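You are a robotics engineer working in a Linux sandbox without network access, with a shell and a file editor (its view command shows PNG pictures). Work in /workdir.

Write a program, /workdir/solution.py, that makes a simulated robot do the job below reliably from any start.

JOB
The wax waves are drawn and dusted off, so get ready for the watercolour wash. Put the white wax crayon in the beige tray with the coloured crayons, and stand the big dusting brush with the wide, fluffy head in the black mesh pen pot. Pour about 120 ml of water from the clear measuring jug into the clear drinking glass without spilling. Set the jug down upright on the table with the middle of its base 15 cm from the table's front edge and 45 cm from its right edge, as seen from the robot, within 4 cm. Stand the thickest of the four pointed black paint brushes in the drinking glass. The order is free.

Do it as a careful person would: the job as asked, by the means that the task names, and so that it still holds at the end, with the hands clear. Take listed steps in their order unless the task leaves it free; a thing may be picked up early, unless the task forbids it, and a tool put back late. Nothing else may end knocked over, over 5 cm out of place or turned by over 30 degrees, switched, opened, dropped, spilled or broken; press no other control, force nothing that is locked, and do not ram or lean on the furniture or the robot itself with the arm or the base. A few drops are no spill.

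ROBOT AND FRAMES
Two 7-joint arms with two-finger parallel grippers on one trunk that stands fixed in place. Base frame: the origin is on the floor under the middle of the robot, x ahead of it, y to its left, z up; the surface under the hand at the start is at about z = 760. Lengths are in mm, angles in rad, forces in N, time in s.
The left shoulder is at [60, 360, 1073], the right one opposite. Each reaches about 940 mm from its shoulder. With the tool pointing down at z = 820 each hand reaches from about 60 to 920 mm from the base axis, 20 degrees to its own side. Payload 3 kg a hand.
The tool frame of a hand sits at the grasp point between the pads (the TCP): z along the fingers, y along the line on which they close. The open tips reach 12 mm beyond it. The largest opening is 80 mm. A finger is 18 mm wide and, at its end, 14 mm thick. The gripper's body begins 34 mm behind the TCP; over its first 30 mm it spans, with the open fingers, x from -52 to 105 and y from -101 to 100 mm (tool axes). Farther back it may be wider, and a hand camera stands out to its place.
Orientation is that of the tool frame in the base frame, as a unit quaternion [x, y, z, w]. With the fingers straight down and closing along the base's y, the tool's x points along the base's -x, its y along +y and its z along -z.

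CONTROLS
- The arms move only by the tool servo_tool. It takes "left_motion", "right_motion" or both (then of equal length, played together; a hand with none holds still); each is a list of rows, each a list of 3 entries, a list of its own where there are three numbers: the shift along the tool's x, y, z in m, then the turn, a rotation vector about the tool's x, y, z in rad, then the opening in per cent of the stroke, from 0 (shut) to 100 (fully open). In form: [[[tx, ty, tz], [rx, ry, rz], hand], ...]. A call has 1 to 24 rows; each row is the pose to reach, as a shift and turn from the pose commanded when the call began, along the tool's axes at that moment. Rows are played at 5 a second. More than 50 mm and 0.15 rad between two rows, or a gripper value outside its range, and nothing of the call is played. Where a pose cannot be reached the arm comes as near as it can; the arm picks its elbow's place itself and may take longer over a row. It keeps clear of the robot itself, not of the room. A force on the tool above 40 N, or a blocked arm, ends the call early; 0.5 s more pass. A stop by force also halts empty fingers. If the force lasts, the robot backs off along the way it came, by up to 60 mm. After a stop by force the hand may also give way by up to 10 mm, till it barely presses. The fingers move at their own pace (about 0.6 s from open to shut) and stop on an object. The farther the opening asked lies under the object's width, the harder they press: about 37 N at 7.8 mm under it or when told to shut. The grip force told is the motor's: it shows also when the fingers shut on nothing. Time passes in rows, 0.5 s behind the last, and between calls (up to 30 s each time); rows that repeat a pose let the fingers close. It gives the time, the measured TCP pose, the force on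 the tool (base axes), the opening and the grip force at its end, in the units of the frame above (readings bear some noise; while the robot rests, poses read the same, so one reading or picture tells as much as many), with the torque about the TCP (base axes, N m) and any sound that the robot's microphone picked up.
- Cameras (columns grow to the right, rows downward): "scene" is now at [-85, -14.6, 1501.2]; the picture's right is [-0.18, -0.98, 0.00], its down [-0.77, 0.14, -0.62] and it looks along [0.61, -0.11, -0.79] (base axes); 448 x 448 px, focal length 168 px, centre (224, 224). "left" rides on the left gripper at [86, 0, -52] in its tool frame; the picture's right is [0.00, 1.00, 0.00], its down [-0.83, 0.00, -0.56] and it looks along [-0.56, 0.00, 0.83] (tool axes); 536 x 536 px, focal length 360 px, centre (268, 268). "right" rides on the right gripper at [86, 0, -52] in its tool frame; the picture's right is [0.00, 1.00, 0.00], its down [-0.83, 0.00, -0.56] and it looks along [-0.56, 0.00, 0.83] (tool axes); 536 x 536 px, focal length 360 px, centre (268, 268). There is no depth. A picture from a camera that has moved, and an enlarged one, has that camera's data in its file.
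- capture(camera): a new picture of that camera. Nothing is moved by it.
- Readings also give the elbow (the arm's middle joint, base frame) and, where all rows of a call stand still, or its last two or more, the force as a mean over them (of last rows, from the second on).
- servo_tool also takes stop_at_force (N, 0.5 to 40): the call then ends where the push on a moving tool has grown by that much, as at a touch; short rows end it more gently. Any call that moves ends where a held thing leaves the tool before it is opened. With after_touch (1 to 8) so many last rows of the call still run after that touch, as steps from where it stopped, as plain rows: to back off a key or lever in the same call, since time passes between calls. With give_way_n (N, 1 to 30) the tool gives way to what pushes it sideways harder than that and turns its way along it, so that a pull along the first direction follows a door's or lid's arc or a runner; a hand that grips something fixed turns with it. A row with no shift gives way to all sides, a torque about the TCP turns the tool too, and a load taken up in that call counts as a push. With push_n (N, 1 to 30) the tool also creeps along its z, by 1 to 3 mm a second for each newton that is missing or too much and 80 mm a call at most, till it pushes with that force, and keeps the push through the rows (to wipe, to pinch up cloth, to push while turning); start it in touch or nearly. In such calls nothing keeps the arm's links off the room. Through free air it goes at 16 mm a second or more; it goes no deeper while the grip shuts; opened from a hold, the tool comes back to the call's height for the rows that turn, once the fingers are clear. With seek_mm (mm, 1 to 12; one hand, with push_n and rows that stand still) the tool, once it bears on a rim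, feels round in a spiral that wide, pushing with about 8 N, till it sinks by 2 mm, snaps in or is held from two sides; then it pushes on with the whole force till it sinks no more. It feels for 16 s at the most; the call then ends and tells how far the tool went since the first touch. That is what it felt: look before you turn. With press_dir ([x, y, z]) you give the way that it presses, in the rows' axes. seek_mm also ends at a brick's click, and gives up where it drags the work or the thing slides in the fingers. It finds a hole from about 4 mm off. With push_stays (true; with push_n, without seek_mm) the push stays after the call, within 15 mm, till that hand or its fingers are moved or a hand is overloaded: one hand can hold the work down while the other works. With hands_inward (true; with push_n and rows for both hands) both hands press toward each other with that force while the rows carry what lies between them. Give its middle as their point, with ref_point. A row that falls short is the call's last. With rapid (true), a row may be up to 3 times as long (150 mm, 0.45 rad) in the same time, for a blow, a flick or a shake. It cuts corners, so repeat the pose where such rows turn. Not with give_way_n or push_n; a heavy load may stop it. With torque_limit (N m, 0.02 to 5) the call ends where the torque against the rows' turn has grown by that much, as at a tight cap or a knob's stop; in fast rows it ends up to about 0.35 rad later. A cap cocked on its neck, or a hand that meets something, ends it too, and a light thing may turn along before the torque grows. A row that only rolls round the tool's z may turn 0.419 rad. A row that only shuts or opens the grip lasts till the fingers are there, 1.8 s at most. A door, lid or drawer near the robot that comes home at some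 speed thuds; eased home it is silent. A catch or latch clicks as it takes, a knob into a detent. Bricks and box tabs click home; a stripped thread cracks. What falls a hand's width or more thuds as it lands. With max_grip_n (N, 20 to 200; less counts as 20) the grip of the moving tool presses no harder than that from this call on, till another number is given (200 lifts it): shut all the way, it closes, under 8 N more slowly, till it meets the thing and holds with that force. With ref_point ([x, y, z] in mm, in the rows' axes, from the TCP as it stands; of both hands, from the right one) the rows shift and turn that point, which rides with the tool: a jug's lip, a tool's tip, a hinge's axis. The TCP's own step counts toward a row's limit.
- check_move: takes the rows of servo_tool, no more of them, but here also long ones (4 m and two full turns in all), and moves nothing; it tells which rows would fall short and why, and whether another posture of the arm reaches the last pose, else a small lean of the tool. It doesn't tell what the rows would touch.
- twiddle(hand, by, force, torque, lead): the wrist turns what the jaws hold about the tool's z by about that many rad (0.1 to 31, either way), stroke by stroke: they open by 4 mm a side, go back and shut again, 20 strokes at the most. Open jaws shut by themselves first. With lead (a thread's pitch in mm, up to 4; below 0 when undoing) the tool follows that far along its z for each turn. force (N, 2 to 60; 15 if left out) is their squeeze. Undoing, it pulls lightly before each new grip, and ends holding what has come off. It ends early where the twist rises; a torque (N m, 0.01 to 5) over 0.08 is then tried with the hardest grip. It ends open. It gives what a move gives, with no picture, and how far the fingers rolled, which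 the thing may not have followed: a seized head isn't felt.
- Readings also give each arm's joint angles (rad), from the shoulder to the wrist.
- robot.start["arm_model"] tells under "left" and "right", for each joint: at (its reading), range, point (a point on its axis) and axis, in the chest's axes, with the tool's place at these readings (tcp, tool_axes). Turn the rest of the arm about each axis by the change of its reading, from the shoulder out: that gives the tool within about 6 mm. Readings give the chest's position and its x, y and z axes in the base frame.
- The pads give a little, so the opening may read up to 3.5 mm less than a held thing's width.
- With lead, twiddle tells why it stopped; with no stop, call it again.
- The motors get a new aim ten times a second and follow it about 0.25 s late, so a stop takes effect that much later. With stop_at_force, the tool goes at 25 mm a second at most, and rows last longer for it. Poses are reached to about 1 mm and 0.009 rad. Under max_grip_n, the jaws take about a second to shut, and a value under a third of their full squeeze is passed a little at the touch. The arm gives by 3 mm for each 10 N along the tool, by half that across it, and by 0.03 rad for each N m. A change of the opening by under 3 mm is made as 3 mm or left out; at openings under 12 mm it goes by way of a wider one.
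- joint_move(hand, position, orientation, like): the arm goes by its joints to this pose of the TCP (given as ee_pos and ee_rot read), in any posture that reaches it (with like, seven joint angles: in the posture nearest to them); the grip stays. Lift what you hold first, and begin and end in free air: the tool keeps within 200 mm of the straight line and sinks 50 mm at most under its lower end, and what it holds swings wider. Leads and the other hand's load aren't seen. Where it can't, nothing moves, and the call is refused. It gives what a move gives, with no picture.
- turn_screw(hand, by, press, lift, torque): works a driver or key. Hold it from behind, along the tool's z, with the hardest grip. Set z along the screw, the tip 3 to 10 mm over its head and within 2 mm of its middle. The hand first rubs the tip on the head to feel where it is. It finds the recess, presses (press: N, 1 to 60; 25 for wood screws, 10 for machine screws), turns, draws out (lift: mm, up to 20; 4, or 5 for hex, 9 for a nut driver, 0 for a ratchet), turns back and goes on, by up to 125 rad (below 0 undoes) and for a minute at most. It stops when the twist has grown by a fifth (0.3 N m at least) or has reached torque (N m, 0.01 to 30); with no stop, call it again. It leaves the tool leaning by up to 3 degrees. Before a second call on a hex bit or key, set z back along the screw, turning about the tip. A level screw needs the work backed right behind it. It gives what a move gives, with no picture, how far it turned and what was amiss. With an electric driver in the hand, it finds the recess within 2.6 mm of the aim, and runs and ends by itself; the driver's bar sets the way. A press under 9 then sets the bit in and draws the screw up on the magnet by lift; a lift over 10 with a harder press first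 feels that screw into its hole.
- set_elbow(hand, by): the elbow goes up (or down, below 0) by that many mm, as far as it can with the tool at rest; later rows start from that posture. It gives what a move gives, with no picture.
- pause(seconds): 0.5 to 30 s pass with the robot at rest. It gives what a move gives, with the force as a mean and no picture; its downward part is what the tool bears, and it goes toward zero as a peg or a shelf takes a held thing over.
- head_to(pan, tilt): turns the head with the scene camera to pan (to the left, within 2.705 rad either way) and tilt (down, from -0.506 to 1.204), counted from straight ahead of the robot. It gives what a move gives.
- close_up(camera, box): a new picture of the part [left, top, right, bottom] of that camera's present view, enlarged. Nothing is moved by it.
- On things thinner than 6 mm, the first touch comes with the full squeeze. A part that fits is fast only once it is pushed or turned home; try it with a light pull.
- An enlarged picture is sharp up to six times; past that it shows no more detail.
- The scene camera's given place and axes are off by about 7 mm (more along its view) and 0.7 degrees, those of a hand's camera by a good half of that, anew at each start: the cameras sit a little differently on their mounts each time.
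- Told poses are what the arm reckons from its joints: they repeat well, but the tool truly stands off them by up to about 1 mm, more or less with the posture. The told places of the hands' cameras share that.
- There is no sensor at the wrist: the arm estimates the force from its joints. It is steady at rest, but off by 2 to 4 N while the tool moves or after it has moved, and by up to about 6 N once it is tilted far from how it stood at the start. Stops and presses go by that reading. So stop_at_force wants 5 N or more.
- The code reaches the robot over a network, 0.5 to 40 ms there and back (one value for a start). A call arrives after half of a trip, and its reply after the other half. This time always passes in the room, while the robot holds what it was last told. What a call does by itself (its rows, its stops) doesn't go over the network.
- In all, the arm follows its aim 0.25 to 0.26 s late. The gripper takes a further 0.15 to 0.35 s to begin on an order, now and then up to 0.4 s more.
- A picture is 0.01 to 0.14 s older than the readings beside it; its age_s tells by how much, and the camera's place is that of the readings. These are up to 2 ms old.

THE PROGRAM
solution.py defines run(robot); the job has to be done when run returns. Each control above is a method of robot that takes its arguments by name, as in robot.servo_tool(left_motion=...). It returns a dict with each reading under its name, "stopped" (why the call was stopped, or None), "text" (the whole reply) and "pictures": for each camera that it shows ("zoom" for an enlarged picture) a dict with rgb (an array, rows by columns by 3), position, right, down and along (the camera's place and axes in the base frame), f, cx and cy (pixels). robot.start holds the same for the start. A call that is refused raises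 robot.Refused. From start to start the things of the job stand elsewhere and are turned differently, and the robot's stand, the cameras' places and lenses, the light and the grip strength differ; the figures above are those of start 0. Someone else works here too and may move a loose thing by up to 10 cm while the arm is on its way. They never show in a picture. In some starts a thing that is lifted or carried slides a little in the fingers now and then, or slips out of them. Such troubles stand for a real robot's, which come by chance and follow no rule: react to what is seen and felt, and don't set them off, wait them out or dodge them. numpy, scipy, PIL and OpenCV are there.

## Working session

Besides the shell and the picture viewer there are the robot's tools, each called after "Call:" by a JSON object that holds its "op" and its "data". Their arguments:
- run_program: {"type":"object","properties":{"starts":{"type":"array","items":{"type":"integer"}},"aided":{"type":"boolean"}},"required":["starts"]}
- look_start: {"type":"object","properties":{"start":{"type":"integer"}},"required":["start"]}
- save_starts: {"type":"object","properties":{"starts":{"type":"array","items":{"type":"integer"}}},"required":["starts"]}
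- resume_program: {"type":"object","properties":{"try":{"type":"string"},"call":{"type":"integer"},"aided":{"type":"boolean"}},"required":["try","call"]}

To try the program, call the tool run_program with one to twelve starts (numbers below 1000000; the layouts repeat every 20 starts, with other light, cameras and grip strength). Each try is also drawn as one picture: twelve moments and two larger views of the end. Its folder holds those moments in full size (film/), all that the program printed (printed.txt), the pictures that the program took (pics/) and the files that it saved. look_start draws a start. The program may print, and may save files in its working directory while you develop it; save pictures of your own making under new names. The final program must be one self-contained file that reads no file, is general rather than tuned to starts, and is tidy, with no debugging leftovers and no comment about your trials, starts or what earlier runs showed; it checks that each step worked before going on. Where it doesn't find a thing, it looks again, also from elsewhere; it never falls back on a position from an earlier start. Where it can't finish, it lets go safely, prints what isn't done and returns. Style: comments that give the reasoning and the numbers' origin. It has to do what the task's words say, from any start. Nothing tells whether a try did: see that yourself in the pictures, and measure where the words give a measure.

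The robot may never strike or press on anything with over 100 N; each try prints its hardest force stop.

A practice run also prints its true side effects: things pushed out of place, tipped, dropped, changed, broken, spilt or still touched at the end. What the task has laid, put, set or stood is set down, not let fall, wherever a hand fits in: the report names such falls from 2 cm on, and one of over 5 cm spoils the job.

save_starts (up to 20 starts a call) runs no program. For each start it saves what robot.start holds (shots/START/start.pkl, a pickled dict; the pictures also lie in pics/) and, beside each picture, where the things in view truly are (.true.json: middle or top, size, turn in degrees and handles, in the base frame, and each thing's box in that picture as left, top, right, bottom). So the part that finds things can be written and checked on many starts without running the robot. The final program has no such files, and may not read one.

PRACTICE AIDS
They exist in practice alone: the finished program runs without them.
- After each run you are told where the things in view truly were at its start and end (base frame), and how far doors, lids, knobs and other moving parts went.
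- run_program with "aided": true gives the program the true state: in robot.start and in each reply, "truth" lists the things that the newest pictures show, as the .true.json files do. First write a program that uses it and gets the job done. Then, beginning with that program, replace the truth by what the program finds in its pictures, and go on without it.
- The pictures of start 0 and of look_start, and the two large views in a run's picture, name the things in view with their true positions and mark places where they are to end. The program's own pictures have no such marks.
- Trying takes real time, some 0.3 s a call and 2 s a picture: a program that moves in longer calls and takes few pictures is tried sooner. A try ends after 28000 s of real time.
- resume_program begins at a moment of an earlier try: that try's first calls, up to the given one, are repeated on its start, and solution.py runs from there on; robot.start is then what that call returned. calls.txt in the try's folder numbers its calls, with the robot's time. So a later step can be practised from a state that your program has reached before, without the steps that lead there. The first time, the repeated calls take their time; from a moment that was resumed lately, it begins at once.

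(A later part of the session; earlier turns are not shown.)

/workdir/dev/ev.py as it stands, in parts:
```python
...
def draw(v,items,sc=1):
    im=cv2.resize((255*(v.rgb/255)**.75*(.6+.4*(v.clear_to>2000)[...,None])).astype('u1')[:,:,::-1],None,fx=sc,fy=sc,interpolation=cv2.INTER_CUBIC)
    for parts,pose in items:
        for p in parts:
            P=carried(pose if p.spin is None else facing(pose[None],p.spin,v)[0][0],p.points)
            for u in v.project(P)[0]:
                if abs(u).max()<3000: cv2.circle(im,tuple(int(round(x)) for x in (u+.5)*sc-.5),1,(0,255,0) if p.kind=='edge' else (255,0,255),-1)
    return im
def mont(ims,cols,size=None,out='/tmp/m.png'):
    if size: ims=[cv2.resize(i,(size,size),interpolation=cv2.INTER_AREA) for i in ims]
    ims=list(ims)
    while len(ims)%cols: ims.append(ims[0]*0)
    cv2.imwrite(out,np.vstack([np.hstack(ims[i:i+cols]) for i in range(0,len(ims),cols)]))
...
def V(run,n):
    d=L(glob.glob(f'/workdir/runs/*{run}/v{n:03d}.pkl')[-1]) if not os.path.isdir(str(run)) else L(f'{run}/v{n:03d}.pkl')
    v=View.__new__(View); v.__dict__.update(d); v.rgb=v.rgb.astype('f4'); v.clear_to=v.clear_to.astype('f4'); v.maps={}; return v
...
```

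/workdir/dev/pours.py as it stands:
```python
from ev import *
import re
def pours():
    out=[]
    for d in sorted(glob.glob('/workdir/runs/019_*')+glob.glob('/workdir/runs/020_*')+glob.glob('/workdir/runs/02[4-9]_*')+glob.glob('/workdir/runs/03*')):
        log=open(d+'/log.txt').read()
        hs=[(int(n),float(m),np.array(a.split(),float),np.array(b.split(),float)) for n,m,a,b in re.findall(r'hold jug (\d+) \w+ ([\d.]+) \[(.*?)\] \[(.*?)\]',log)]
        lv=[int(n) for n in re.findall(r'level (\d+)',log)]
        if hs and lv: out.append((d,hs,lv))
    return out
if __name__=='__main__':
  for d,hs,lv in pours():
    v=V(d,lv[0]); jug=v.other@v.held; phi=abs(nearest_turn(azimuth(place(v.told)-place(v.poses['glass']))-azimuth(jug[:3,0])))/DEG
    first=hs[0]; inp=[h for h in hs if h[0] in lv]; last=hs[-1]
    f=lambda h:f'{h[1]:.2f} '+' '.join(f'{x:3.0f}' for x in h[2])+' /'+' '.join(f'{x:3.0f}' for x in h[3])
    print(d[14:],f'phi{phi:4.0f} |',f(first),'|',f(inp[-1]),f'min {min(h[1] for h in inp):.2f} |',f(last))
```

View /workdir/runs/028_start219/film.png

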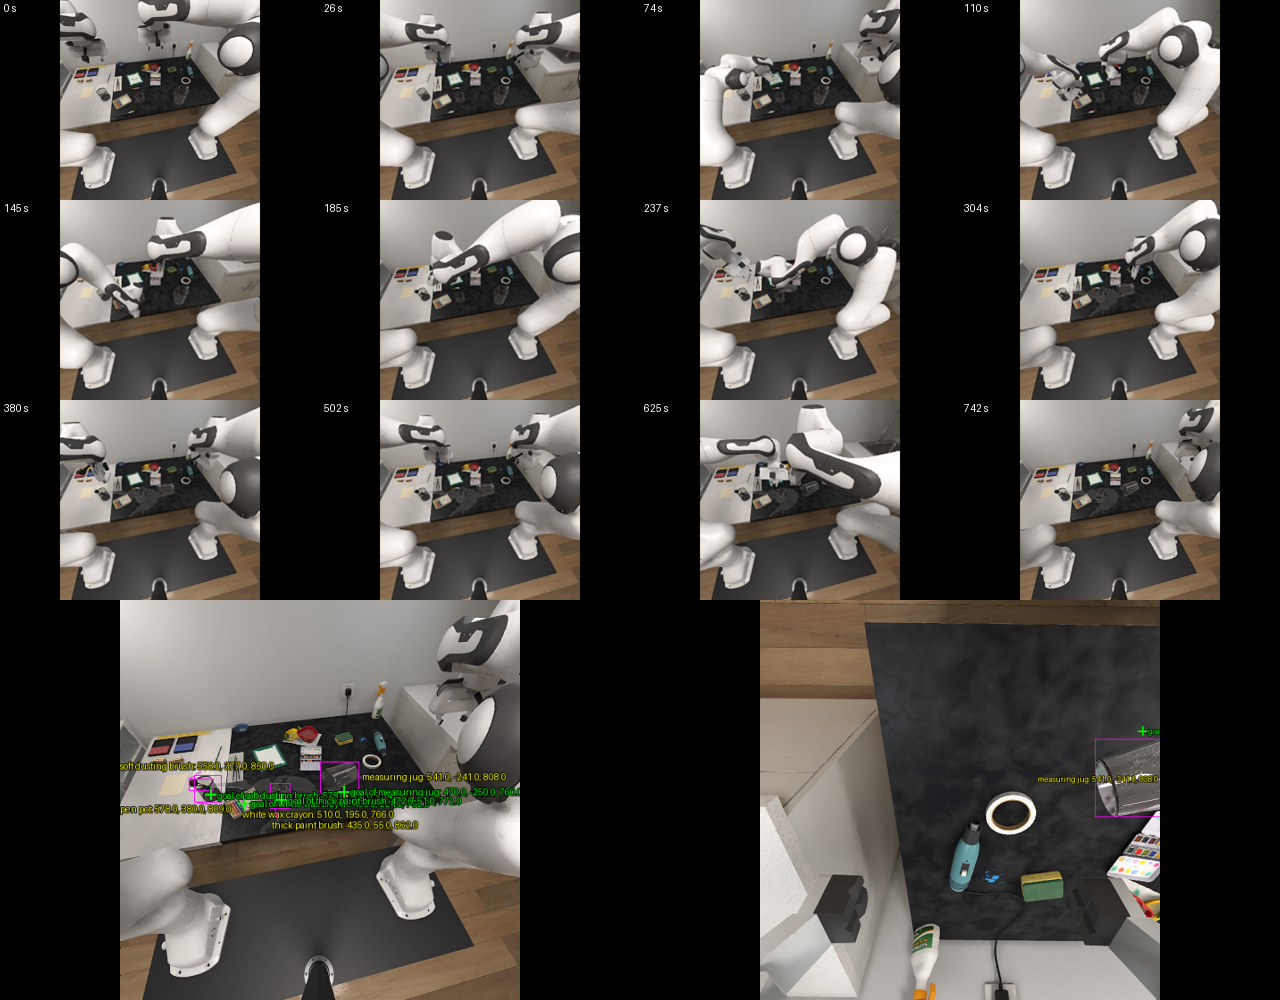

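```bash
cd /workdir; cat src/f_arm.py
```

```text
# ------------------------------------------------------------------ the arms

MOST_ROWS = 24  # in one call


class Trouble(Exception):
    """A step did not go as planned."""


class Lost(Trouble):
    """A thing is nowhere to be seen, so that it is no use to try again at once."""


class Kinematics:
    """An arm's model, to rank many poses at once; check_move then has the last word."""

    def __init__(self, model, chest, side):
        self.side = side
        self.at, self.limits = np.array(model["at"]), np.array(model["range"])
        self.limits[3, 0], self.limits[5, 0] = 0.5, 0.1  # short of a stretched elbow or wrist
        self.points = carried(chest, np.array(model["point"]))
        self.axes = unit(np.array(model["axis"])) @ chest[:3, :3].T
        self.tool = chest @ frame(model["tcp"], np.transpose(model["tool_axes"]))
        self.pedestal = balls_along(self.points[0] - 330 * Z, self.points[0] + 50 * Z, 90, 50)

    def forward(self, joints):
        """Tool poses, and the point and axis of every joint, for rows of joint angles."""
        pose, points, axes = np.tile(np.eye(4), (len(joints), 1, 1)), [], []
        for point, axis, angles in zip(self.points, self.axes, (joints - self.at).T):
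            points.append(pose[:, :3, :3] @ point + place(pose))
            axes.append(pose[:, :3, :3] @ axis)
            link = np.tile(np.eye(4), (len(joints), 1, 1))
            link[:, :3, :3] = Rotation.from_rotvec(np.outer(angles, axis)).as_matrix()
            link[:, :3, 3] = point - link[:, :3, :3] @ point
            pose = pose @ link
        return pose @ self.tool, np.stack(points, 1), np.stack(axes, 1)

    def bearing(self, pose):
        """Of the wrist from the shoulder."""
        return azimuth(place(pose) - WRIST * pose[:3, 2] - self.points[0])

    def solve(self, poses):
        """Joint angles with the elbow straight up, by damped least squares; and how far they stay from their limits."""
        joints = np.array([[-self.side * self.bearing(pose), 0.2, 0, 1.8, 0, 1.2,
                            self.side * (swing_and_yaw(pose)[1] - self.bearing(pose) - np.pi)] for pose in poses])
        lever = 200.0  # mm that weigh as much as a radian
        for _ in range(18):
            tools, points, axes = self.forward(joints)
            twist = Rotation.from_matrix(poses[:, :3, :3] @ np.swapaxes(tools[:, :3, :3], 1, 2)).as_rotvec()
            error = np.hstack([(place(poses) - place(tools)) / lever, twist])
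            slopes = np.concatenate([np.cross(axes, place(tools)[:, None] - points) / lever, axes], -1)
            slopes[:, 2] = 0  # the third joint would swing the elbow aside
            step = np.linalg.solve(slopes @ np.swapaxes(slopes, 1, 2) + 0.003 * np.eye(7),
                                   slopes @ error[..., None])[..., 0]
            joints += step / np.maximum(1, np.abs(step).max(1, keepdims=True) / 0.35)
        joints[:, 6] = nearest_turn(joints[:, 6], self.limits[6].mean())
        leeway = [1, 1, 1, 3, 1, 1, 1]  # a nearly folded elbow still works well
        margin = np.minimum(joints - self.limits[:, 0], (self.limits[:, 1] - joints) * leeway).min(1)
        return joints, np.where(np.abs(error).max(1) < 0.01, margin, -1.0)

    def forearm_balls(self, joints):
        """From the elbow to the wrist; the links are about 150 mm thick at their joints."""
        points = self.forward(joints)[1]
        centres = np.linspace(points[:, 3], points[:, 5], 8, axis=1)
        return np.concatenate([centres, np.full((len(joints), 8, 1), 75.0)], -1)

    def upper_balls(self, joints):
        points = self.forward(joints[None])[1][0]
        return np.vstack([self.pedestal, balls_along(points[0], points[3], 80, 50)])


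def eased(count):
    """Shares of a way, one a row, with a gentle start and end; no step is over 1 / count."""
    steps = np.concatenate([[0.4], np.ones(int(np.ceil(count))), [0.4]]) if count > 1 else np.ones(1)
    return np.cumsum(steps) / steps.sum()


def straight(start, goal, step, spin=0.1):
    """Rows from one pose to another, at most step mm and spin rad apart."""
    distance, angle = apart(start, goal)
    twist = rotation_of(inverse(start) @ goal)
    return [frame((place(goal) - place(start)) * share) @ start @ turn(twist * share)
            for share in eased(max(distance / step, angle / spin))]


class Hand:
    """One arm with its gripper and camera."""

    def __init__(self, robot, name, readings):
        self.robot, self.name, self.readings = robot, name, readings
        chest = frame(readings["chest position"], np.transpose(readings["chest axes"]))
        self.arm = Kinematics(robot.start["arm_model"][name], chest, SIDE[name])
        self.other = None
        self.mount = np.zeros(6)
        self.asked_opening = self.opening()
        self.load = None  # the thing that it holds
        self.held = None  # that thing's pose in the tool frame
        self.width = None  # the opening at which the fingers met it

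    def pose(self):
        return frame(self.readings[self.name + "_ee_pos"],
                     Rotation.from_quat(self.readings[self.name + "_ee_rot"]).as_matrix())

    def joints(self):
        return np.array(self.readings[self.name + "_joint angles"])

    def opening(self):
        return self.readings[self.name + "_opening"]

    def shape(self):
        """The hand and its load, in the tool frame."""
        balls = hand_balls(self.opening())
        return balls if self.load is None else np.vstack([balls, balls_at(self.held, self.load.balls)])

    def body(self):
        """The whole arm as it stands."""
        return np.vstack([balls_at(self.pose(), hand_balls(self.opening())),
                          self.arm.forearm_balls(self.joints()[None])[0], self.arm.upper_balls(self.joints())])

    def look(self, point=None, reach=None):
        """A picture; given a point, one enlarged to so many mm around it."""
        if point is None:
            picture = self.robot.capture(camera=self.name)["pictures"][self.name]
        else:
            lens = self.robot.start["pictures"][self.name]
            local = carried(inverse(self.pose() @ CAMERA), point[None])[0]
            half = int(min(lens["cx"], lens["f"] * reach / local[2]))
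            u, v = map(int, np.clip(lens["cx"] + lens["f"] * local[:2] / local[2], half, 2 * lens["cx"] - half))
            picture = self.robot.close_up(camera=self.name,
                                          box=[u - half, v - half, u + half, v + half])["pictures"]["zoom"]
        fingers = balls_at(self.pose(), finger_balls(self.opening()))
        return View(picture, self.mount, np.vstack([fingers, self.arm.pedestal, self.other.body()]))

    def rows(self, poses):
        """The poses as servo_tool and check_move take them; 1 per cent of the stroke is 0.8 mm."""
        percent, rows, twist = float(np.clip(self.asked_opening / 0.8, 0, 100)), [], np.zeros(3)
        for step in inverse(self.pose()) @ np.array(poses):
            short = rotation_of(step)  # past half a turn, the way round has to stay that of the last row
            twist = min((short, short - 2 * np.pi * unit(short)), key=lambda way: np.linalg.norm(way - twist))
            rows.append([(place(step) / 1000).tolist(), twist.tolist(), percent])
        return {self.name + "_motion": rows}

    def can_follow(self, poses, then=()):
        """Ask the robot whether the arm can go this way, and on through a few more poses."""
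        picks = np.unique(np.linspace(0, len(poses) - 1, MOST_ROWS - len(then)).round().astype(int))
        reply = self.robot.check_move(**self.rows([poses[k] for k in picks] + list(then)))
        return not any("would fall short" in key for key in reply)

    def follow(self, poses, **options):
        """Play the rows. Returns whether they ran to their end, which only a touch that was asked for prevents."""
        for first in range(0, len(poses), MOST_ROWS):
            rows = poses[first:first + MOST_ROWS]
            self.readings.update(self.robot.servo_tool(**self.rows(rows), **options))
            if self.load is not None and self.opening() < 0.5 * self.width - 1:
                thing, self.load = self.load, None
                thing.pose, thing.fallen = thing.resting_under(self.pose() @ self.held), True
                raise Trouble(f"the {thing.name} slipped out of the fingers")
            if self.readings["stopped"]:
                if "stop_at_force" in options:
                    return False
                raise Trouble(f"the {self.name} arm was stopped: {self.readings['stopped']}")
            distance, angle = apart(self.pose(), rows[-1])
            if distance > 8 or angle > 0.06:  # far more than a load bends the arm
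                raise Trouble(f"the {self.name} arm fell short")
        return True

    def move(self, goal, step=30.0):
        self.follow(straight(self.pose(), goal, step))

    def feel_toward(self, goal, step=5.0):
        """Go slowly till the goal or a touch, and return how far off the goal still is.

        The force reading wanders by some 4 N, so a stop is a touch only when it comes again at the same place.
        """
        left = np.inf
        while not self.follow(straight(self.pose(), goal, step), stop_at_force=6.0):
            before, left = left, apart(self.pose(), goal)[0]
            if before - left < 2.0 or left < 1.0:
                return left
        return 0.0

    def set_opening(self, opening):
        if abs(opening - self.asked_opening) > 1:
            self.asked_opening = opening
            self.follow([self.pose()] * 5)  # the fingers need up to a second
```

```bash
cd /workdir/runs/028_start219; ls | head -20; ls pics | sed -n 38,46p; awk 'NR>=150 && NR<=178' calls.txt | cut -c1-260; sed -n 72,78p log.txt; cat ../../dev/ev.py; cat ../../dev/t21.py
```

```text
calls.txt
film
film.png
log.txt
pics
printed.txt
solution.py
v000.pkl
v001.pkl
v002.pkl
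v003.pkl
v004.pkl
v005.pkl
v006.pkl
v007.pkl
v008.pkl
v009.pkl
v010.pkl
v011.pkl
v012.pkl
079_right.png
080_left.json
080_left.png
086_left.json
086_left.png
097_zoom.json
097_zoom.png
103_zoom.json
103_zoom.png
150 288.0 s servo_tool
151 288.1 s check_move
152 293.5 s servo_tool
153 293.5 s close_up
154 295.3 s servo_tool
155 296.3 s servo_tool
156 296.4 s check_move
157 301.7 s servo_tool
158 304.1 s servo_tool
159 304.1 s check_move
160 306.4 s servo_tool
161 306.4 s close_up
162 307.4 s check_move
163 312.8 s servo_tool
164 314.1 s servo_tool
165 314.1 s close_up
166 316.7 s check_move
167 322.0 s servo_tool
168 326.5 s servo_tool
169 326.5 s close_up
170 328.1 s check_move
171 331.1 s servo_tool
172 331.1 s close_up
173 332.1 s check_move
174 337.4 s servo_tool
175 340.5 s servo_tool
176 340.5 s close_up
177 342.7 s check_move
178 346.2 s servo_tool
[1079|270] calm 44.5 45.75
[1133|288] best right 11 (1.3, 0) 77 (537.2,-287.8,979.8 y-122 t2) [-0.4 -0.1  0.6  2.4  0.1  0.8 -0.9]
[1146|294] best left 20 (3.0, 0) 43 (232.0,-112.4,1093.0 y150 t26) [ 0.  -0.8  1.2  2.4  0.6  0.8  0.3]
[1148|294] hold jug 40 True 0.75 [ 3.  -2.4 -0.8] [ 3.5 -2.1  8.5] (473.3,-248.7,856.7 y-31 t3)
[1159|296] TROUBLE the jug slipped out of the fingers
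[1250|306] best right 64 (0.1, 0) 244 (482.1,-230.4,1031.6 y-120 t29) [-0.3 -0.   0.7  2.2 -0.3  1.4 -0.5]
[1256|306] spot jug [41] False (470.7,-248.6,760.0 y-30 t0) same 0.11 other 0.38
"""offline helpers"""
import glob,pickle,sys,time,os
src=''.join(open(f).read() for f in sorted(glob.glob('/workdir/src/[a-z]_*.py')))
open('/tmp/all.py','w').write(src); exec(compile(src,'/tmp/all.py','exec'))
np.set_printoptions(precision=2,suppress=True,linewidth=170)
def L(f): return pickle.load(open(f,'rb'))
def tool(st,h): return frame(st[h+'_ee_pos'],Rotation.from_quat(st[h+'_ee_rot']).as_matrix())
def camof(d):
    for h in SIDE:
        if np.linalg.norm(place(tool(d['state'],h)@CAMERA)-d['position'])<10: return h
    return 'scene'
def mkview(d,mounts):
    st=d['state']; cam=camof(d)
    balls=np.vstack([balls_at(tool(st,h),finger_balls(st[h+'_opening']) if h==cam else hand_balls(st[h+'_opening'])) for h in SIDE])
    v=View(d,mounts[cam],balls); v.cam=cam; v.truth=d.get('truth'); v.state=st; return v
NAMES={'glass':'brush glass','pen pot':'pen pot','jug':'measuring jug','tray':'crayon tray','white crayon':'white wax crayon','dusting brush':'soft dusting brush','thick paint brush':'thick paint brush'}
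def truepose(th,truth):
    t=truth[NAMES[th.name]]; c=np.array(t.get('centre',t.get('top'))); a=t['yaw']*DEG
    if th.name=='jug': c=c-14.5*heading(a)
    return th.resting(c[0],c[1],a)
def allthings(): return [make_glass(),make_duster(),make_tray(),make_pot(),make_paint_brush(),make_crayon(),make_jug()]
def draw(v,items,sc=1):
    im=cv2.resize((255*(v.rgb/255)**.75*(.6+.4*(v.clear_to>2000)[...,None])).astype('u1')[:,:,::-1],None,fx=sc,fy=sc,interpolation=cv2.INTER_CUBIC)
    for parts,pose in items:
        for p in parts:
            P=carried(pose if p.spin is None else facing(pose[None],p.spin,v)[0][0],p.points)
            for u in v.project(P)[0]:
                if abs(u).max()<3000: cv2.circle(im,tuple(int(round(x)) for x in (u+.5)*sc-.5),1,(0,255,0) if p.kind=='edge' else (255,0,255),-1)
    return im
def mont(ims,cols,size=None,out='/tmp/m.png'):
    if size: ims=[cv2.resize(i,(size,size),interpolation=cv2.INTER_AREA) for i in ims]
    ims=list(ims)
    while len(ims)%cols: ims.append(ims[0]*0)
    cv2.imwrite(out,np.vstack([np.hstack(ims[i:i+cols]) for i in range(0,len(ims),cols)]))
def newmounts(): return {k:np.zeros(6) for k in ('left','right','scene')}
SURV=sorted(glob.glob('/workdir/runs/00[78]_*'))
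def V(run,n):
    d=L(glob.glob(f'/workdir/runs/*{run}/v{n:03d}.pkl')[-1]) if not os.path.isdir(str(run)) else L(f'{run}/v{n:03d}.pkl')
    v=View.__new__(View); v.__dict__.update(d); v.rgb=v.rgb.astype('f4'); v.clear_to=v.clear_to.astype('f4'); v.maps={}; return v
def TH(name): return {t.name:t for t in allthings()}[name]
def parts_report(th,views,pose,blur=.6): return ' '.join(f'{p.kind}{part_score(p,views,pose[None],blur)[0]:.2f}' for p in th.parts)+f' = {score(th.parts,views,pose[None],blur)[0]:.2f}'
def share_seen(parts, views, pose):
    points = carried(pose, np.vstack([part.points for part in parts]))[None]
    return max(float(view.sees(*view.project(points)).mean()) for view in views)
def jobs_in_order(b): return [CrayonJob(b,b.crayon,b.tray),DusterJob(b,b.duster,b.pot),JugJob(b),PaintBrushJob(b,b.brush,b.glass)]
def survey_of(run):
    "the first survey's views with the calibrated mounts, and the true crayon pose"
    import re
    d=glob.glob(f'/workdir/runs/*{run}')[-1]; vs=[V(run,n) for n in range(7)]; mounts={}
    for n in range(7,40):
        w=V(run,n); mounts[w.cam]=w.mount
        if len(mounts)==2: break
    for v in vs: v.mount=mounts[v.cam]; v.clear_to=v.robot_depths()
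    x,y=map(float,re.search(r'survey \d+ \(([-\d.]+),([-\d.]+)',open(d+'/log.txt').read()).groups())
    corner=frame([round((x-20)/50)*50+20,round(y/50)*50,760])
    return vs,corner,TH('white crayon').resting(corner[0,3]+466,corner[1,3]+805,93*DEG)
RUNS=[f'013_start{s}' for s in (62,64,74,75,91)]+[f'019_start{s}' for s in (101,103,105,106,107,108,109,116)]
from pours import *
jug=TH('jug')
def nominal(h): return min((inverse(g) for g in HANDLE_GRIPS),key=lambda g:apart(g,h)[1])
def hold(v):
    h0=nominal(v.held)
    opts=np.array(list(itertools.product(range(-9,10,3),range(-20,5,4))))
    poses=v.other@np.array([turn(a*DEG*Y)@h0@frame(s*Z) for a,s in opts])
    ps=in_sight(jug.parts+[ring(50.5,.5)],v,v.other@h0)
    pose,m=best_fit(ps,[v],poses,2,(2,1.5,2),np.array((2,2,.7))*DEG,v.other,1-.003*np.abs(opts).sum(1))
    D=inverse(v.other@h0)@pose
    return f'{-(carried(D,np.array([[101,0,116.]]))[0,2]-116):3.0f}/{-rotation_of(D)[1]/DEG:1.0f}'
for d,hs,lv in pours():
    if len(sys.argv)>1 and not any(s in d for s in sys.argv[1:]): continue
    ns=[h[0] for h in hs]; ns=ns[:1]+ns[1:-1:3]+ns[-1:]
    print(d[14:],re.search(r'took jug.*width (.*)',open(d+'/log.txt').read()).group(1),' '.join(hold(V(d,n)) for n in ns),flush=True)
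```

```bash
cd /workdir/dev; cat > t30.py <<'EOF'
from ev import *
ims=[]
for n in (24,26,27,37,40,41):
    v=V('028_start219',n); ims.append(draw(v,[],1.2))
mont(ims,3,640)
EOF
python t30.py; python t21.py 028_; sed -n 1,60p ../src/c_things.py | grep -n -i "jug" ; grep -n -A22 "def make_jug" ../src/c_things.py
```

```text
028_start216 48.5 41.2  -1/1  -1/1   3/0   2/2   2/2   6/-1
028_start217 48.7 19.0  -4/3  -3/3   1/2   2/2   5/3   6/2  -1/2
028_start218 48.4 31.7   2/2   2/2   5/1   7/1   7/1   7/1   3/1
028_start219 48.4 32.6   2/-0  -0/0   4/2   6/2   6/2   6/2   8/3
028_start220 48.2 41.3  -7/2  -3/1  -3/1  -0/1   1/0   1/0   2/-0  -1/0
028_start221 48.6 39.1   3/4   1/4   3/3   3/4   3/3   3/3   6/1
028_start222 48.5 27.5   4/0   2/1   1/1   4/0   4/1   4/1  -1/1
028_start223 48.3 43.0   1/1  -0/2  -1/2   2/1   2/1  -1/2  -1/2
82:def make_jug():
83-    def rim(angles):
84-        return np.interp(np.abs(angles - np.pi), np.array([0, 6, 20, 32]) * DEG, [71, 69.5, 61.5, 59])
85-
86-    handle = lines([([63, y, 136], [92, y, 136]) for y in (-11, 11)] + [([100, -8, 122], [100, 8, 122])])
87-    parts = [ring(rim, 144.5, 3, 72), handle, *flanks([(0, 51), (145, 59.5)], 15, 125, Z, 0.4)]
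88-    balls = np.vstack([wall_balls(51, 60, 145), balls_along([65, 0, 132], [92, 0, 130], 13),
89-                       balls_along([93, 0, 125], [93, 0, 38], 13), [[-65, 0, 139, 8]]])
90-    return Thing("jug", parts, balls, 60, 0.45)
91-
92-
93-def make_tray():
94-    corners = [[74 * a, 51.5 * b, 18] for a, b in ((1, 1), (1, -1), (-1, -1), (-1, 1))]
95-    body = (-14, -7, 0, 7, 14)  # the coloured crayons lie side by side in the half toward -x
96-    sides = list(zip(corners, corners[1:] + corners[:1]))
97-    parts = [*(lines([ends], 8.0, 0.7) for ends in sides),
98-             patch("green", (-18,), body, 8, 0.2), patch("blue", (-29.5,), body, 8, 0.2),
99-             patch("warm", (-41, -52.5, -64), body, 8), patch("not black", (10, 35, 60), (-30, 0, 30), 2, 0.5)]
100-    balls = np.vstack([*(balls_along(*np.subtract(ends, drop * Z), 2, 5) for ends in sides for drop in (5, 12)),
101-                       *(balls_along([x, -42, 6], [x, 42, 6], 4.5, 7) for x in np.linspace(-18, -64, 5))])
102-    return Thing("tray", parts, balls, 72, 0.68)
103-
104-
```

View /tmp/m.png

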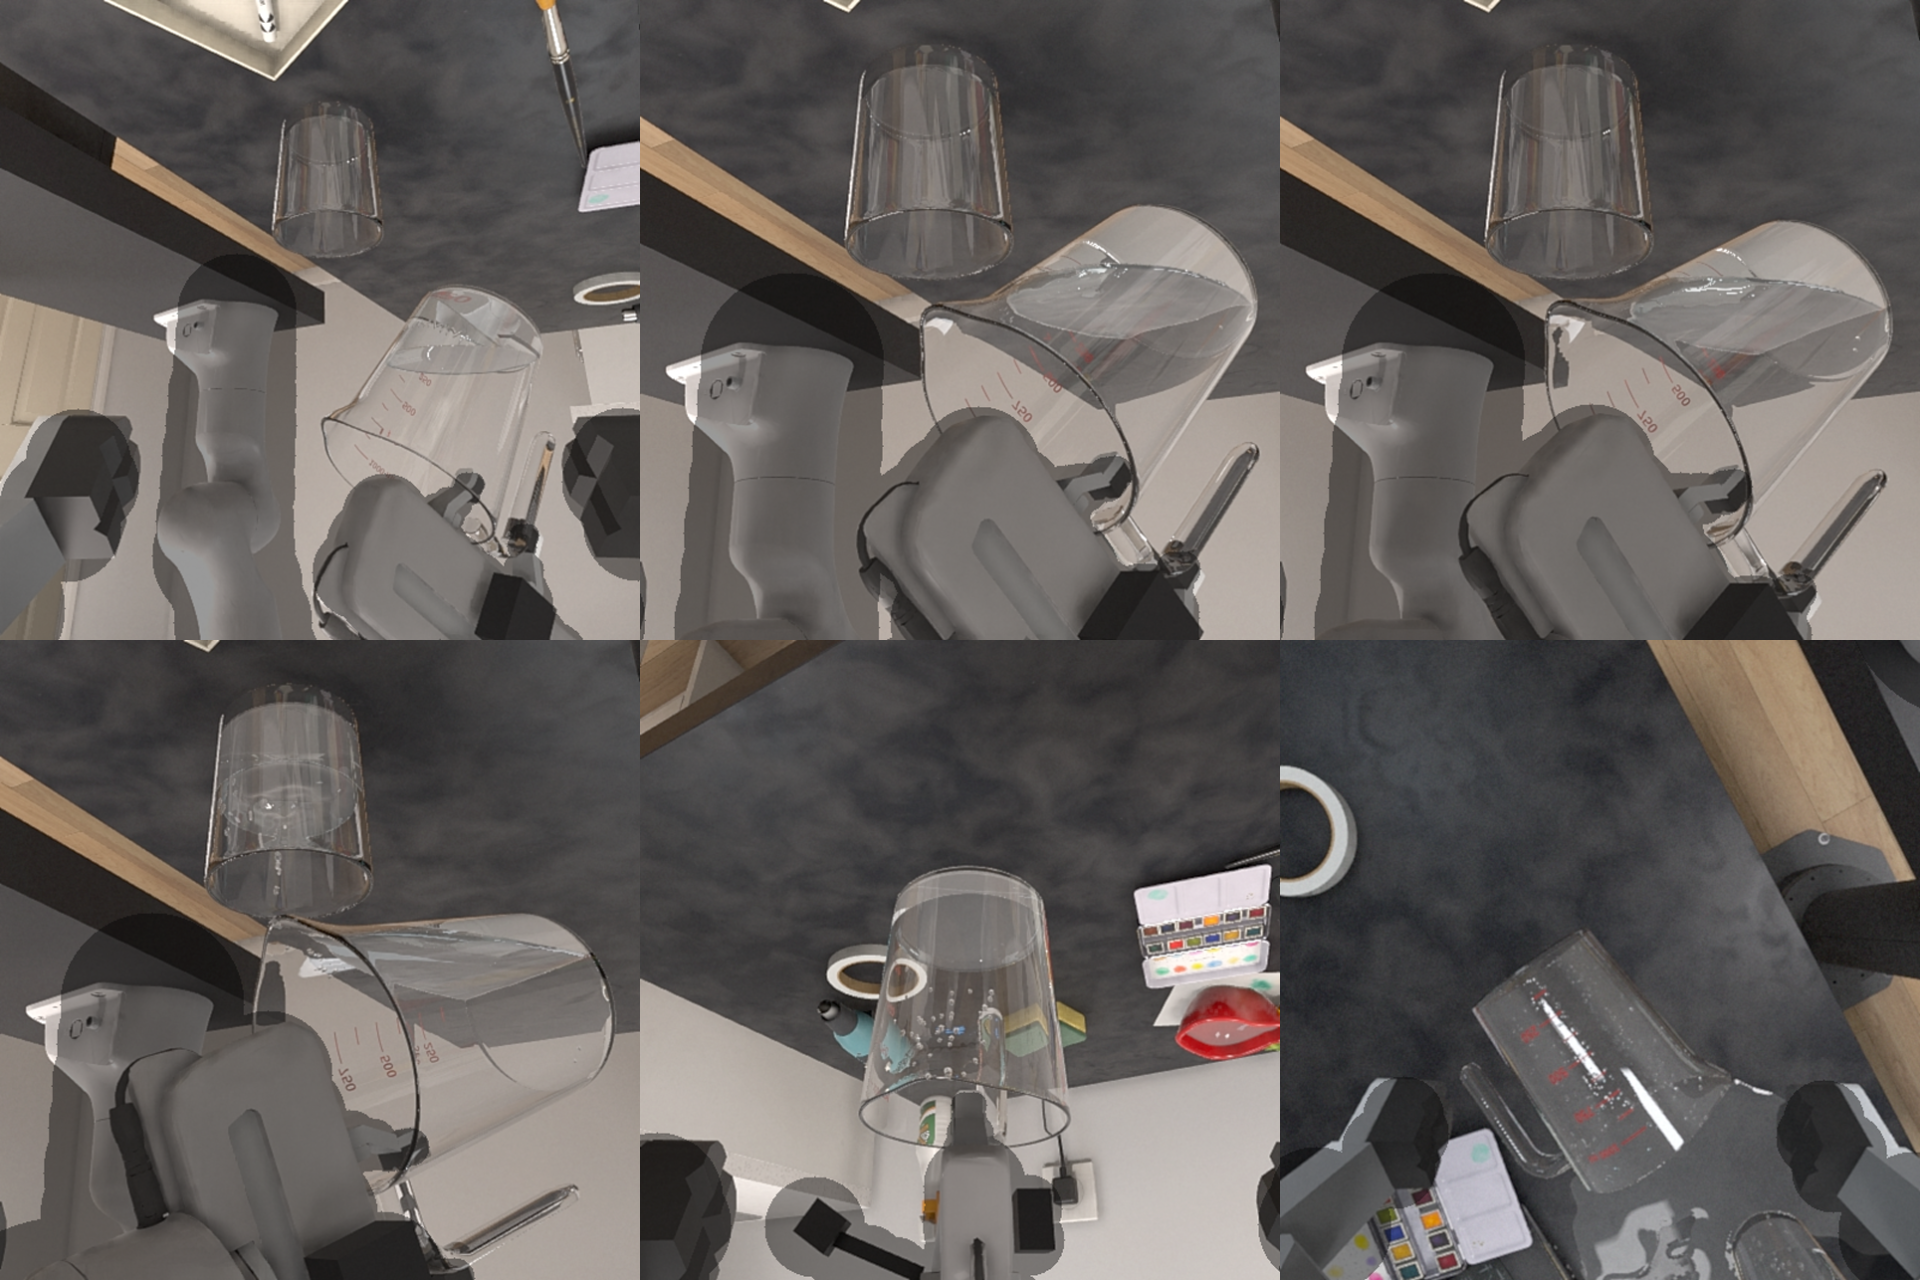

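```bash
cd /workdir/runs/028_start216; grep -v -E "hold jug|level|calm" log.txt | cut -c1-170 | sed -n 1,135p
```

```text
[65|26] survey 7 (320.5,-797.4,760.0 y-0 t0)
[77|26] table tray True (383.2,256.9,760.0 y-0 t0) [1.03 1.02 1.02]
[86|26] table pen pot True (586.2,251.1,760.0 y0 t0) [0.85 0.85 0.85]
[95|26] table jug True (547.6,-351.6,760.0 y169 t0) [0.68 0.47 0.41]
[98|26] table glass True (456.4,-72.5,760.0 y0 t0) [0.58 0.32 0.3 ]
[107|26] table dusting brush True (381.2,31.1,770.0 y-91 t3) [0.9  0.89 0.82]
[118|26] table thick paint brush True (590.1,-84.9,766.0 y115 t0) [0.83 0.83 0.81]
[127|26] table white crayon True (786.2,3.4,767.0 y95 t0) [0.9  0.73 0.72]
[174|67] best left 104 (1.4, 0) 26 (785.6,10.7,860.3 y-85 t35) [0.3 1.  0.1 1.2 0.7 0.8 1.6]
[177|67] spot white crayon [7] True (786.2,4.9,767.0 y93 t0) same 0.96 other 0.81
[197|80] felt left 9.6 (785.8,12.5,778.8 y-87 t35) [1.1, 1.6, 1.3]
[200|80] just_moved white crayon 8 False
[212|84] took white crayon left (785.8,12.1,780.2 y-87 t35) at [ 7. -0. 13.] width 7.2 42.8
[254|103] best left 3 (1.7, 0) 12 (407.8,251.7,860.0 y51 t35) [ 0.3 -0.   0.1  2.8 -1.2  0.6 -0.7]
[268|110] best right 66 (5.6, 0) 58 (565.9,151.2,1030.1 y-30 t11) [ 0.4  0.7  0.5  1.3 -0.1  1.3 -1.8]
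[270|110] spot tray [10] True (382.8,257.3,760.0 y-1 t0) same 0.73 other 0.49
[272|110] hold crayon 11 [-0.  2.  0.] [-1.5  0.  -1. ]
[277|113] TROUBLE the white crayon slipped out of the fingers
[295|125] best left 12 (0.0, 0) 233 (396.0,241.4,1031.1 y45 t29) [ 0.5 -0.6  0.   2.8 -0.6  0.9 -1.4]
[299|125] spot white crayon [12] True (413.2,256.8,767.0 y-128 t0) same 0.88 other 0.78
[307|131] best left 27 (-2.7, 0) 181 (372.0,298.0,992.3 y135 t9) [ 0.3 -0.5 -0.   2.8 -0.1  1.  -0.5]
[319|138] best left 69 (-2.4, 0) 181 (469.0,242.1,992.0 y-15 t9) [ 0.8 -0.4 -0.5  2.7 -0.3  0.6 -2.9]
[322|138] perch white crayon [13, 14] 0.91 (412.5,257.4,766.4 y-131 t1)
[333|145] best left 75 (3.0, 0) 22 (409.6,254.1,859.2 y49 t25) [ 0.4 -0.1 -0.   2.8 -1.1  0.5 -0.9]
[340|151] best right 54 (0.2, 0) 28 (587.5,70.9,1097.8 y-90 t6) [ 0.2  0.4  0.6  1.5 -0.2  1.2 -0.8]
[342|151] spot pen pot [15] True (585.8,251.8,760.0 y0 t0) same 0.96 other 0.31
[344|151] spot white crayon [16] True (412.9,256.8,766.4 y-129 t1) same 0.91 other 0.77
[361|163] felt left 7.9 (410.8,253.8,776.7 y51 t25) [0.0, -0.4, -1.0]
[364|164] just_moved white crayon 17 False
[372|167] took white crayon left (410.1,253.5,779.9 y51 t25) at [ 4.  0. 14.] width 7.2 43.1
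[382|172] best left 3 (1.7, 0) 11 (408.4,253.8,859.3 y52 t25) [ 0.3 -0.1 -0.   2.8 -1.1  0.5 -0.9]
[391|176] best right 117 (5.0, 0) 62 (189.1,64.5,1092.6 y-135 t11) [ 0.4 -0.6  0.8  2.5  0.4  1.   0.2]
[392|176] spot tray [19] True (380.6,256.7,760.0 y-1 t0) same 0.92 other 0.7
[395|176] hold crayon 20 [ 0.  1. -0.] [0. 0. 0.]
[413|185] spot tray [21] False (380.6,256.7,760.0 y-1 t0) same 0.65 other 0.49
[427|193] spot tray [22, 23] True (380.5,256.4,760.0 y-1 t0) same 0.93 other 0.58
[428|193] spot white crayon [22] True (409.5,255.1,767.0 y-129 t0) same 0.92 other 0.77
[446|205] best left 8 (9.2, 0) 1 (381.8,-7.2,854.1 y106 t0) [ 0.6  0.2  0.2  2.4 -0.1  0.5 -0.4]
[452|209] best right 42 (0.1, 0) 84 (302.0,-161.7,1098.5 y-150 t6) [ 0.4 -0.9  0.3  2.8  0.2  1.2 -0. ]
[453|209] spot glass [24] True (454.1,-72.6,760.0 y0 t0) same 0.69 other 0.26
[455|209] spot dusting brush [25] True (380.6,26.5,770.0 y-90 t3) same 0.76 other 0.49
[468|218] just_moved dusting brush 26 False
[475|222] took dusting brush left (380.6,-11.5,774.0 y107 t0) at [38. -0.  2.] width 13.5 42.8
[504|236] TROUBLE the dusting brush slipped out of the fingers
[520|245] best left 69 (-2.8, 0) 122 (690.0,224.0,1131.3 y-15 t4) [ 0.   0.2  0.2  1.6 -0.1  1.2 -3.2]
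[522|245] spot pen pot [27] True (588.4,250.5,760.0 y0 t0) same 0.80 other 0.34
[522|245] standing 27 False 0.38 (550.1,261.7,770.0 y165 t3)
[532|250] best left 15 (-2.7, 0) 122 (614.2,356.1,1129.9 y75 t4) [-0.  -0.   0.1  2.  -0.1  1.2 -1.8]
[534|250] spot pen pot [28] True (588.9,253.4,760.0 y0 t0) same 0.78 other 0.35
[534|250] standing 28 False 0.38 (550.1,261.7,770.0 y165 t3)
[550|258] best left 48 (-2.6, 0) 122 (532.0,158.8,1130.7 y-120 t4) [ 0.  -0.1  0.3  2.1  0.1  1.2  1.4]
[552|258] spot pen pot [29] True (588.7,250.2,760.0 y0 t0) same 0.84 other 0.33
[552|258] standing 29 False 0.38 (550.1,261.7,770.0 y165 t3)
[559|261] best left 64 (0.1, 0) 254 (561.0,280.4,1031.2 y-120 t29) [-0.1  0.1  0.1  2.1  0.5  1.3  0.9]
[563|261] spot dusting brush [30] True (443.0,226.4,770.0 y156 t3) same 0.15 other 0.93
[580|270] best left 15 (-2.5, 0) 192 (458.1,282.3,995.4 y75 t9) [ 0.1 -0.3  0.1  2.6 -0.1  0.8 -1.5]
[597|278] best left 48 (-2.6, 0) 192 (413.8,175.9,994.9 y-120 t9) [-0.1 -0.4  0.6  2.6  0.5  0.9  1.1]
[601|278] perch dusting brush [31, 32] 0.85 (445.3,227.4,786.5 y157 t6)
[603|278] best left None None 0 (413.8,175.9,994.9 y-120 t9) [-0.1 -0.4  0.6  2.6  0.5  0.9  1.1]
[615|285] best right None None 0 (400.4,-560.0,1150.0 y-180 t0) [-0.1 -0.6 -0.3  2.4 -0.2  1.3 -0.4]
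[638|298] best left 61 (7.5, 0) 28 (413.1,242.1,863.7 y141 t35) [ 0.1  0.2  0.3  2.4 -0.2  1.2 -0.1]
[645|302] best right 126 (0.9, 0) 18 (589.7,20.8,1159.8 y-90 t6) [ 0.5  0.3  0.1  1.5  0.1  1.3 -1. ]
[646|302] spot pen pot [33] True (588.1,251.2,760.0 y0 t0) same 0.97 other 0.32
[649|302] spot dusting brush [34] True (444.9,227.4,786.5 y157 t6) same 0.78 other 0.65
[666|312] just_moved dusting brush 35 False
[669|314] TROUBLE the left arm was stopped: stopped in row 1 (left hand): the force on the tool passed its limit at 40 N (the readings are from after the stop); the comma
[679|318] TROUBLE the left arm was stopped: stopped in row 1 (left hand): the force on the tool passed its limit at 40 N (the readings are from after the stop); the comma
[693|327] best left 36 (0.0, 0) 244 (459.7,212.7,1031.4 y135 t29) [ 0.1 -0.   0.4  2.2 -0.2  1.5 -0.3]
[696|327] spot dusting brush [36] True (439.0,215.9,786.5 y140 t6) same 0.61 other 0.85
[704|333] best left 12 (-2.8, 0) 191 (468.9,266.5,1011.5 y60 t9) [ 0.1 -0.3  0.1  2.6 -0.1  0.8 -1.7]
[717|340] best left 45 (-2.6, 0) 191 (396.9,174.2,1011.5 y-135 t9) [-0.1 -0.5  0.6  2.6  0.5  1.   0.9]
[720|340] perch dusting brush [37, 38] 0.87 (438.3,215.7,785.5 y140 t5)
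[721|340] best left None None 0 (396.9,174.2,1011.5 y-135 t9) [-0.1 -0.5  0.6  2.6  0.5  1.   0.9]
[734|347] best right None None 0 (399.5,-559.9,1150.2 y-180 t0) [-0.2 -0.6 -0.3  2.4 -0.2  1.3 -0.4]
[758|360] best left 534 (8.1, 0) 22 (468.6,191.8,875.8 y-40 t45) [0.1 0.1 0.3 2.6 2.5 0.3 0.4]
[768|365] best right 54 (0.2, 0) 24 (589.7,71.5,1097.3 y-90 t6) [ 0.5  0.4  0.2  1.5 -0.   1.2 -0.9]
[769|365] spot pen pot [39] True (587.8,251.8,760.0 y0 t0) same 0.97 other 0.3
[772|365] spot dusting brush [40] False (438.3,215.7,785.5 y140 t5) same 0.58 other 0.53
[772|365] confirm dusting brush 40 True 4 0.92 (435.9,218.2,785.5 y140 t5)
[789|375] just_moved dusting brush 41 False
[799|379] took dusting brush left (465.5,193.8,795.7 y-40 t45) at [-39.  -0.   7.] width 15.5 43.3
[799|379] best left None None 0 (465.7,193.5,810.4 y-39 t45) [0.1 0.3 0.2 2.6 2.7 0.5 0.1]
[850|403] best left None None 0 (435.7,218.1,832.9 y-39 t45) [0.  0.1 0.3 2.7 2.6 0.5 0.2]
[862|411] best right None None 0 (398.4,-559.2,1149.3 y180 t0) [-0.2 -0.6 -0.3  2.4 -0.2  1.3 -0.4]
[867|415] best left 48 (0.1, 0) 242 (457.8,217.6,1031.0 y-180 t29) [-0.  -0.   0.3  2.2  0.1  1.5  0.2]
[869|415] spot dusting brush [42] True (437.7,217.7,770.0 y141 t3) same 0.85 other 0.55
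[869|415] TROUBLE no hand can get at the dusting brush
[870|415] best left None None 0 (457.8,217.6,1031.0 y-180 t29) [-0.  -0.   0.3  2.2  0.1  1.5  0.2]
[877|420] best right None None 0 (398.5,-559.1,1149.3 y180 t0) [-0.2 -0.6 -0.3  2.4 -0.2  1.3 -0.4]
[894|430] best left 440 (13.6, 0) 2 (472.9,189.9,853.1 y-22 t0) [ 0.6  0.1 -0.2  2.6  0.1  0.4 -3.2]
[904|435] best right 57 (1.1, 0) 22 (631.8,80.0,1099.5 y-75 t6) [ 0.5  0.5  0.2  1.2  0.   1.3 -1.2]
[907|435] spot pen pot [43] True (588.3,251.8,760.0 y0 t0) same 0.86 other 0.37
[909|435] spot dusting brush [44] True (428.8,218.8,770.0 y138 t3) same 0.77 other 0.52
[934|449] best left 432 (14.8, 0) 8 (462.0,188.5,852.9 y138 t0) [ 0.6  0.1 -0.2  2.6  0.1  0.4 -0.4]
[944|455] best right 57 (0.3, 0) 22 (635.3,78.0,1099.0 y-75 t6) [ 0.5  0.6  0.2  1.2  0.   1.3 -1.2]
[946|455] spot pen pot [45] True (587.6,251.7,760.0 y0 t0) same 0.95 other 0.36
[948|455] spot dusting brush [46] False (428.8,218.8,770.0 y138 t3) same 0.66 other 0.46
[948|455] confirm dusting brush 46 True 5 0.86 (434.0,220.1,770.0 y142 t3)
[974|469] best left 438 (15.0, 0) 8 (470.3,191.8,853.5 y-38 t0) [ 0.5  0.1 -0.1  2.6  0.   0.4 -3.4]
[983|474] best right 57 (0.3, 0) 22 (636.7,78.0,1097.6 y-75 t6) [ 0.5  0.6  0.2  1.2  0.   1.3 -1.2]
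[985|474] spot pen pot [47] True (587.9,251.7,760.0 y0 t0) same 0.95 other 0.34
[988|474] spot dusting brush [48] True (429.7,222.3,770.0 y139 t3) same 0.77 other 0.49
[1006|484] just_moved dusting brush 49 False
[1018|491] TROUBLE the fingers did not get the dusting brush
[1033|499] best left None None 0 (463.4,193.0,853.3 y-41 t0) [ 0.3  0.1  0.1  2.6 -0.   0.4 -3.4]
[1049|507] best right None None 0 (398.1,-559.4,1149.8 y180 t0) [-0.2 -0.6 -0.3  2.4 -0.2  1.3 -0.4]
[1060|513] best left 432 (15.4, 0) 8 (464.8,191.7,854.1 y139 t0) [-0.3  0.1  0.6  2.6 -0.2  0.4 -0.2]
[1070|518] best right 57 (0.3, 0) 22 (632.4,80.0,1098.4 y-75 t6) [ 0.5  0.5  0.2  1.2  0.   1.3 -1.2]
[1072|518] spot pen pot [50] True (588.3,251.9,760.0 y0 t0) same 0.94 other 0.35
[1074|518] spot dusting brush [51] False (429.7,222.3,770.0 y139 t3) same 0.66 other 0.45
[1074|518] confirm dusting brush 51 True 5 0.84 (434.0,220.0,770.0 y141 t3)
[1089|527] just_moved dusting brush 52 False
[1102|534] TROUBLE the fingers did not get the dusting brush
[1114|542] best right 0 (0.4, 0) 2 (472.9,-337.4,953.1 y-101 t0) [ 0.1 -0.2 -0.1  2.6 -0.   0.7 -1.3]
[1127|550] best left 15 (0.3, 0) 19 (594.0,-178.0,1098.0 y75 t6) [ 0.4  0.8  0.7  0.9 -0.4  1.5 -0.9]
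[1128|550] spot jug [53] True (547.6,-354.3,760.0 y165 t0) same 0.67 other 0.39
[1130|550] confirm jug 54 True 4 0.54 (549.4,-352.8,760.0 y169 t0)
[1141|558] spot jug [55] True (549.9,-353.2,760.0 y167 t0) same 0.54 other 0.4
[1141|558] just_moved jug 55 False
[1149|562] took jug right (471.9,-337.6,873.0 y-101 t0) at [ 79.   0. 113.] width 48.5 41.2
[1149|562] best right None None 0 (471.3,-337.2,888.0 y-101 t0) [ 0.1 -0.  -0.1  2.7 -0.   0.5 -1.3]
[1180|577] best right 13 (1.2, 0) 21 (321.7,-108.9,1039.9 y-75 t35) [ 0.5 -0.2  0.1  2.3  0.2  1.6 -1.3]
[1190|582] best left 12 (0.2, 0) 42 (454.7,179.6,1016.9 y90 t34) [ 0.  -0.3  0.3  2.6  0.9  0.9 -1.9]
[1191|582] spot glass [56] True (455.1,-72.6,760.0 y0 t0) same 0.51 other 0.22
[1486|639] best right 3 (1.8, 0) 76 (470.9,-269.4,976.3 y-180 t2) [ 0.1 -0.2  0.2  2.6  0.   0.8  0.2]
[1497|644] best left 14 (5.8, 0) 32 (398.6,-84.5,1095.4 y105 t26) [-0.1 -0.3  1.   2.3  0.7  0.7 -0.9]
[1517|654] felt right 8.6 (471.6,-268.7,882.8 y-180 t1) [0.0, 1.2, -0.6]
[1526|660] spot jug [72] True (469.4,-340.9,760.0 y85 t0) same 0.59 other 0.29
[1538|668] best left 12 (0.6, 0) 17 (599.7,-105.7,856.1 y115 t15) [ 0.4  1.   0.5  1.1 -0.6  1.4 -0.2]
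[1543|672] best right 42 (0.1, 0) 50 (299.7,-162.3,1098.6 y-150 t6) [ 0.3 -0.9  0.3  2.8  0.3  1.2 -0.1]
[1544|672] spot glass [73] True (453.4,-74.5,760.0 y0 t0) same 0.79 other 0.3
[1546|672] spot thick paint brush [74] True (591.6,-90.0,766.0 y115 t0) same 0.91 other 0.57
[1559|682] just_moved thick paint brush 75 False
[1565|686] took thick paint brush left (601.1,-110.3,775.1 y115 t15) at [-22.   0.   9.] width 9.8 43.0
[1586|698] best left 12 (1.9, 0) 11 (411.1,-74.6,1016.0 y-0 t53) [-0.2  1.   1.3  1.6 -0.2  1.7 -2. ]
```

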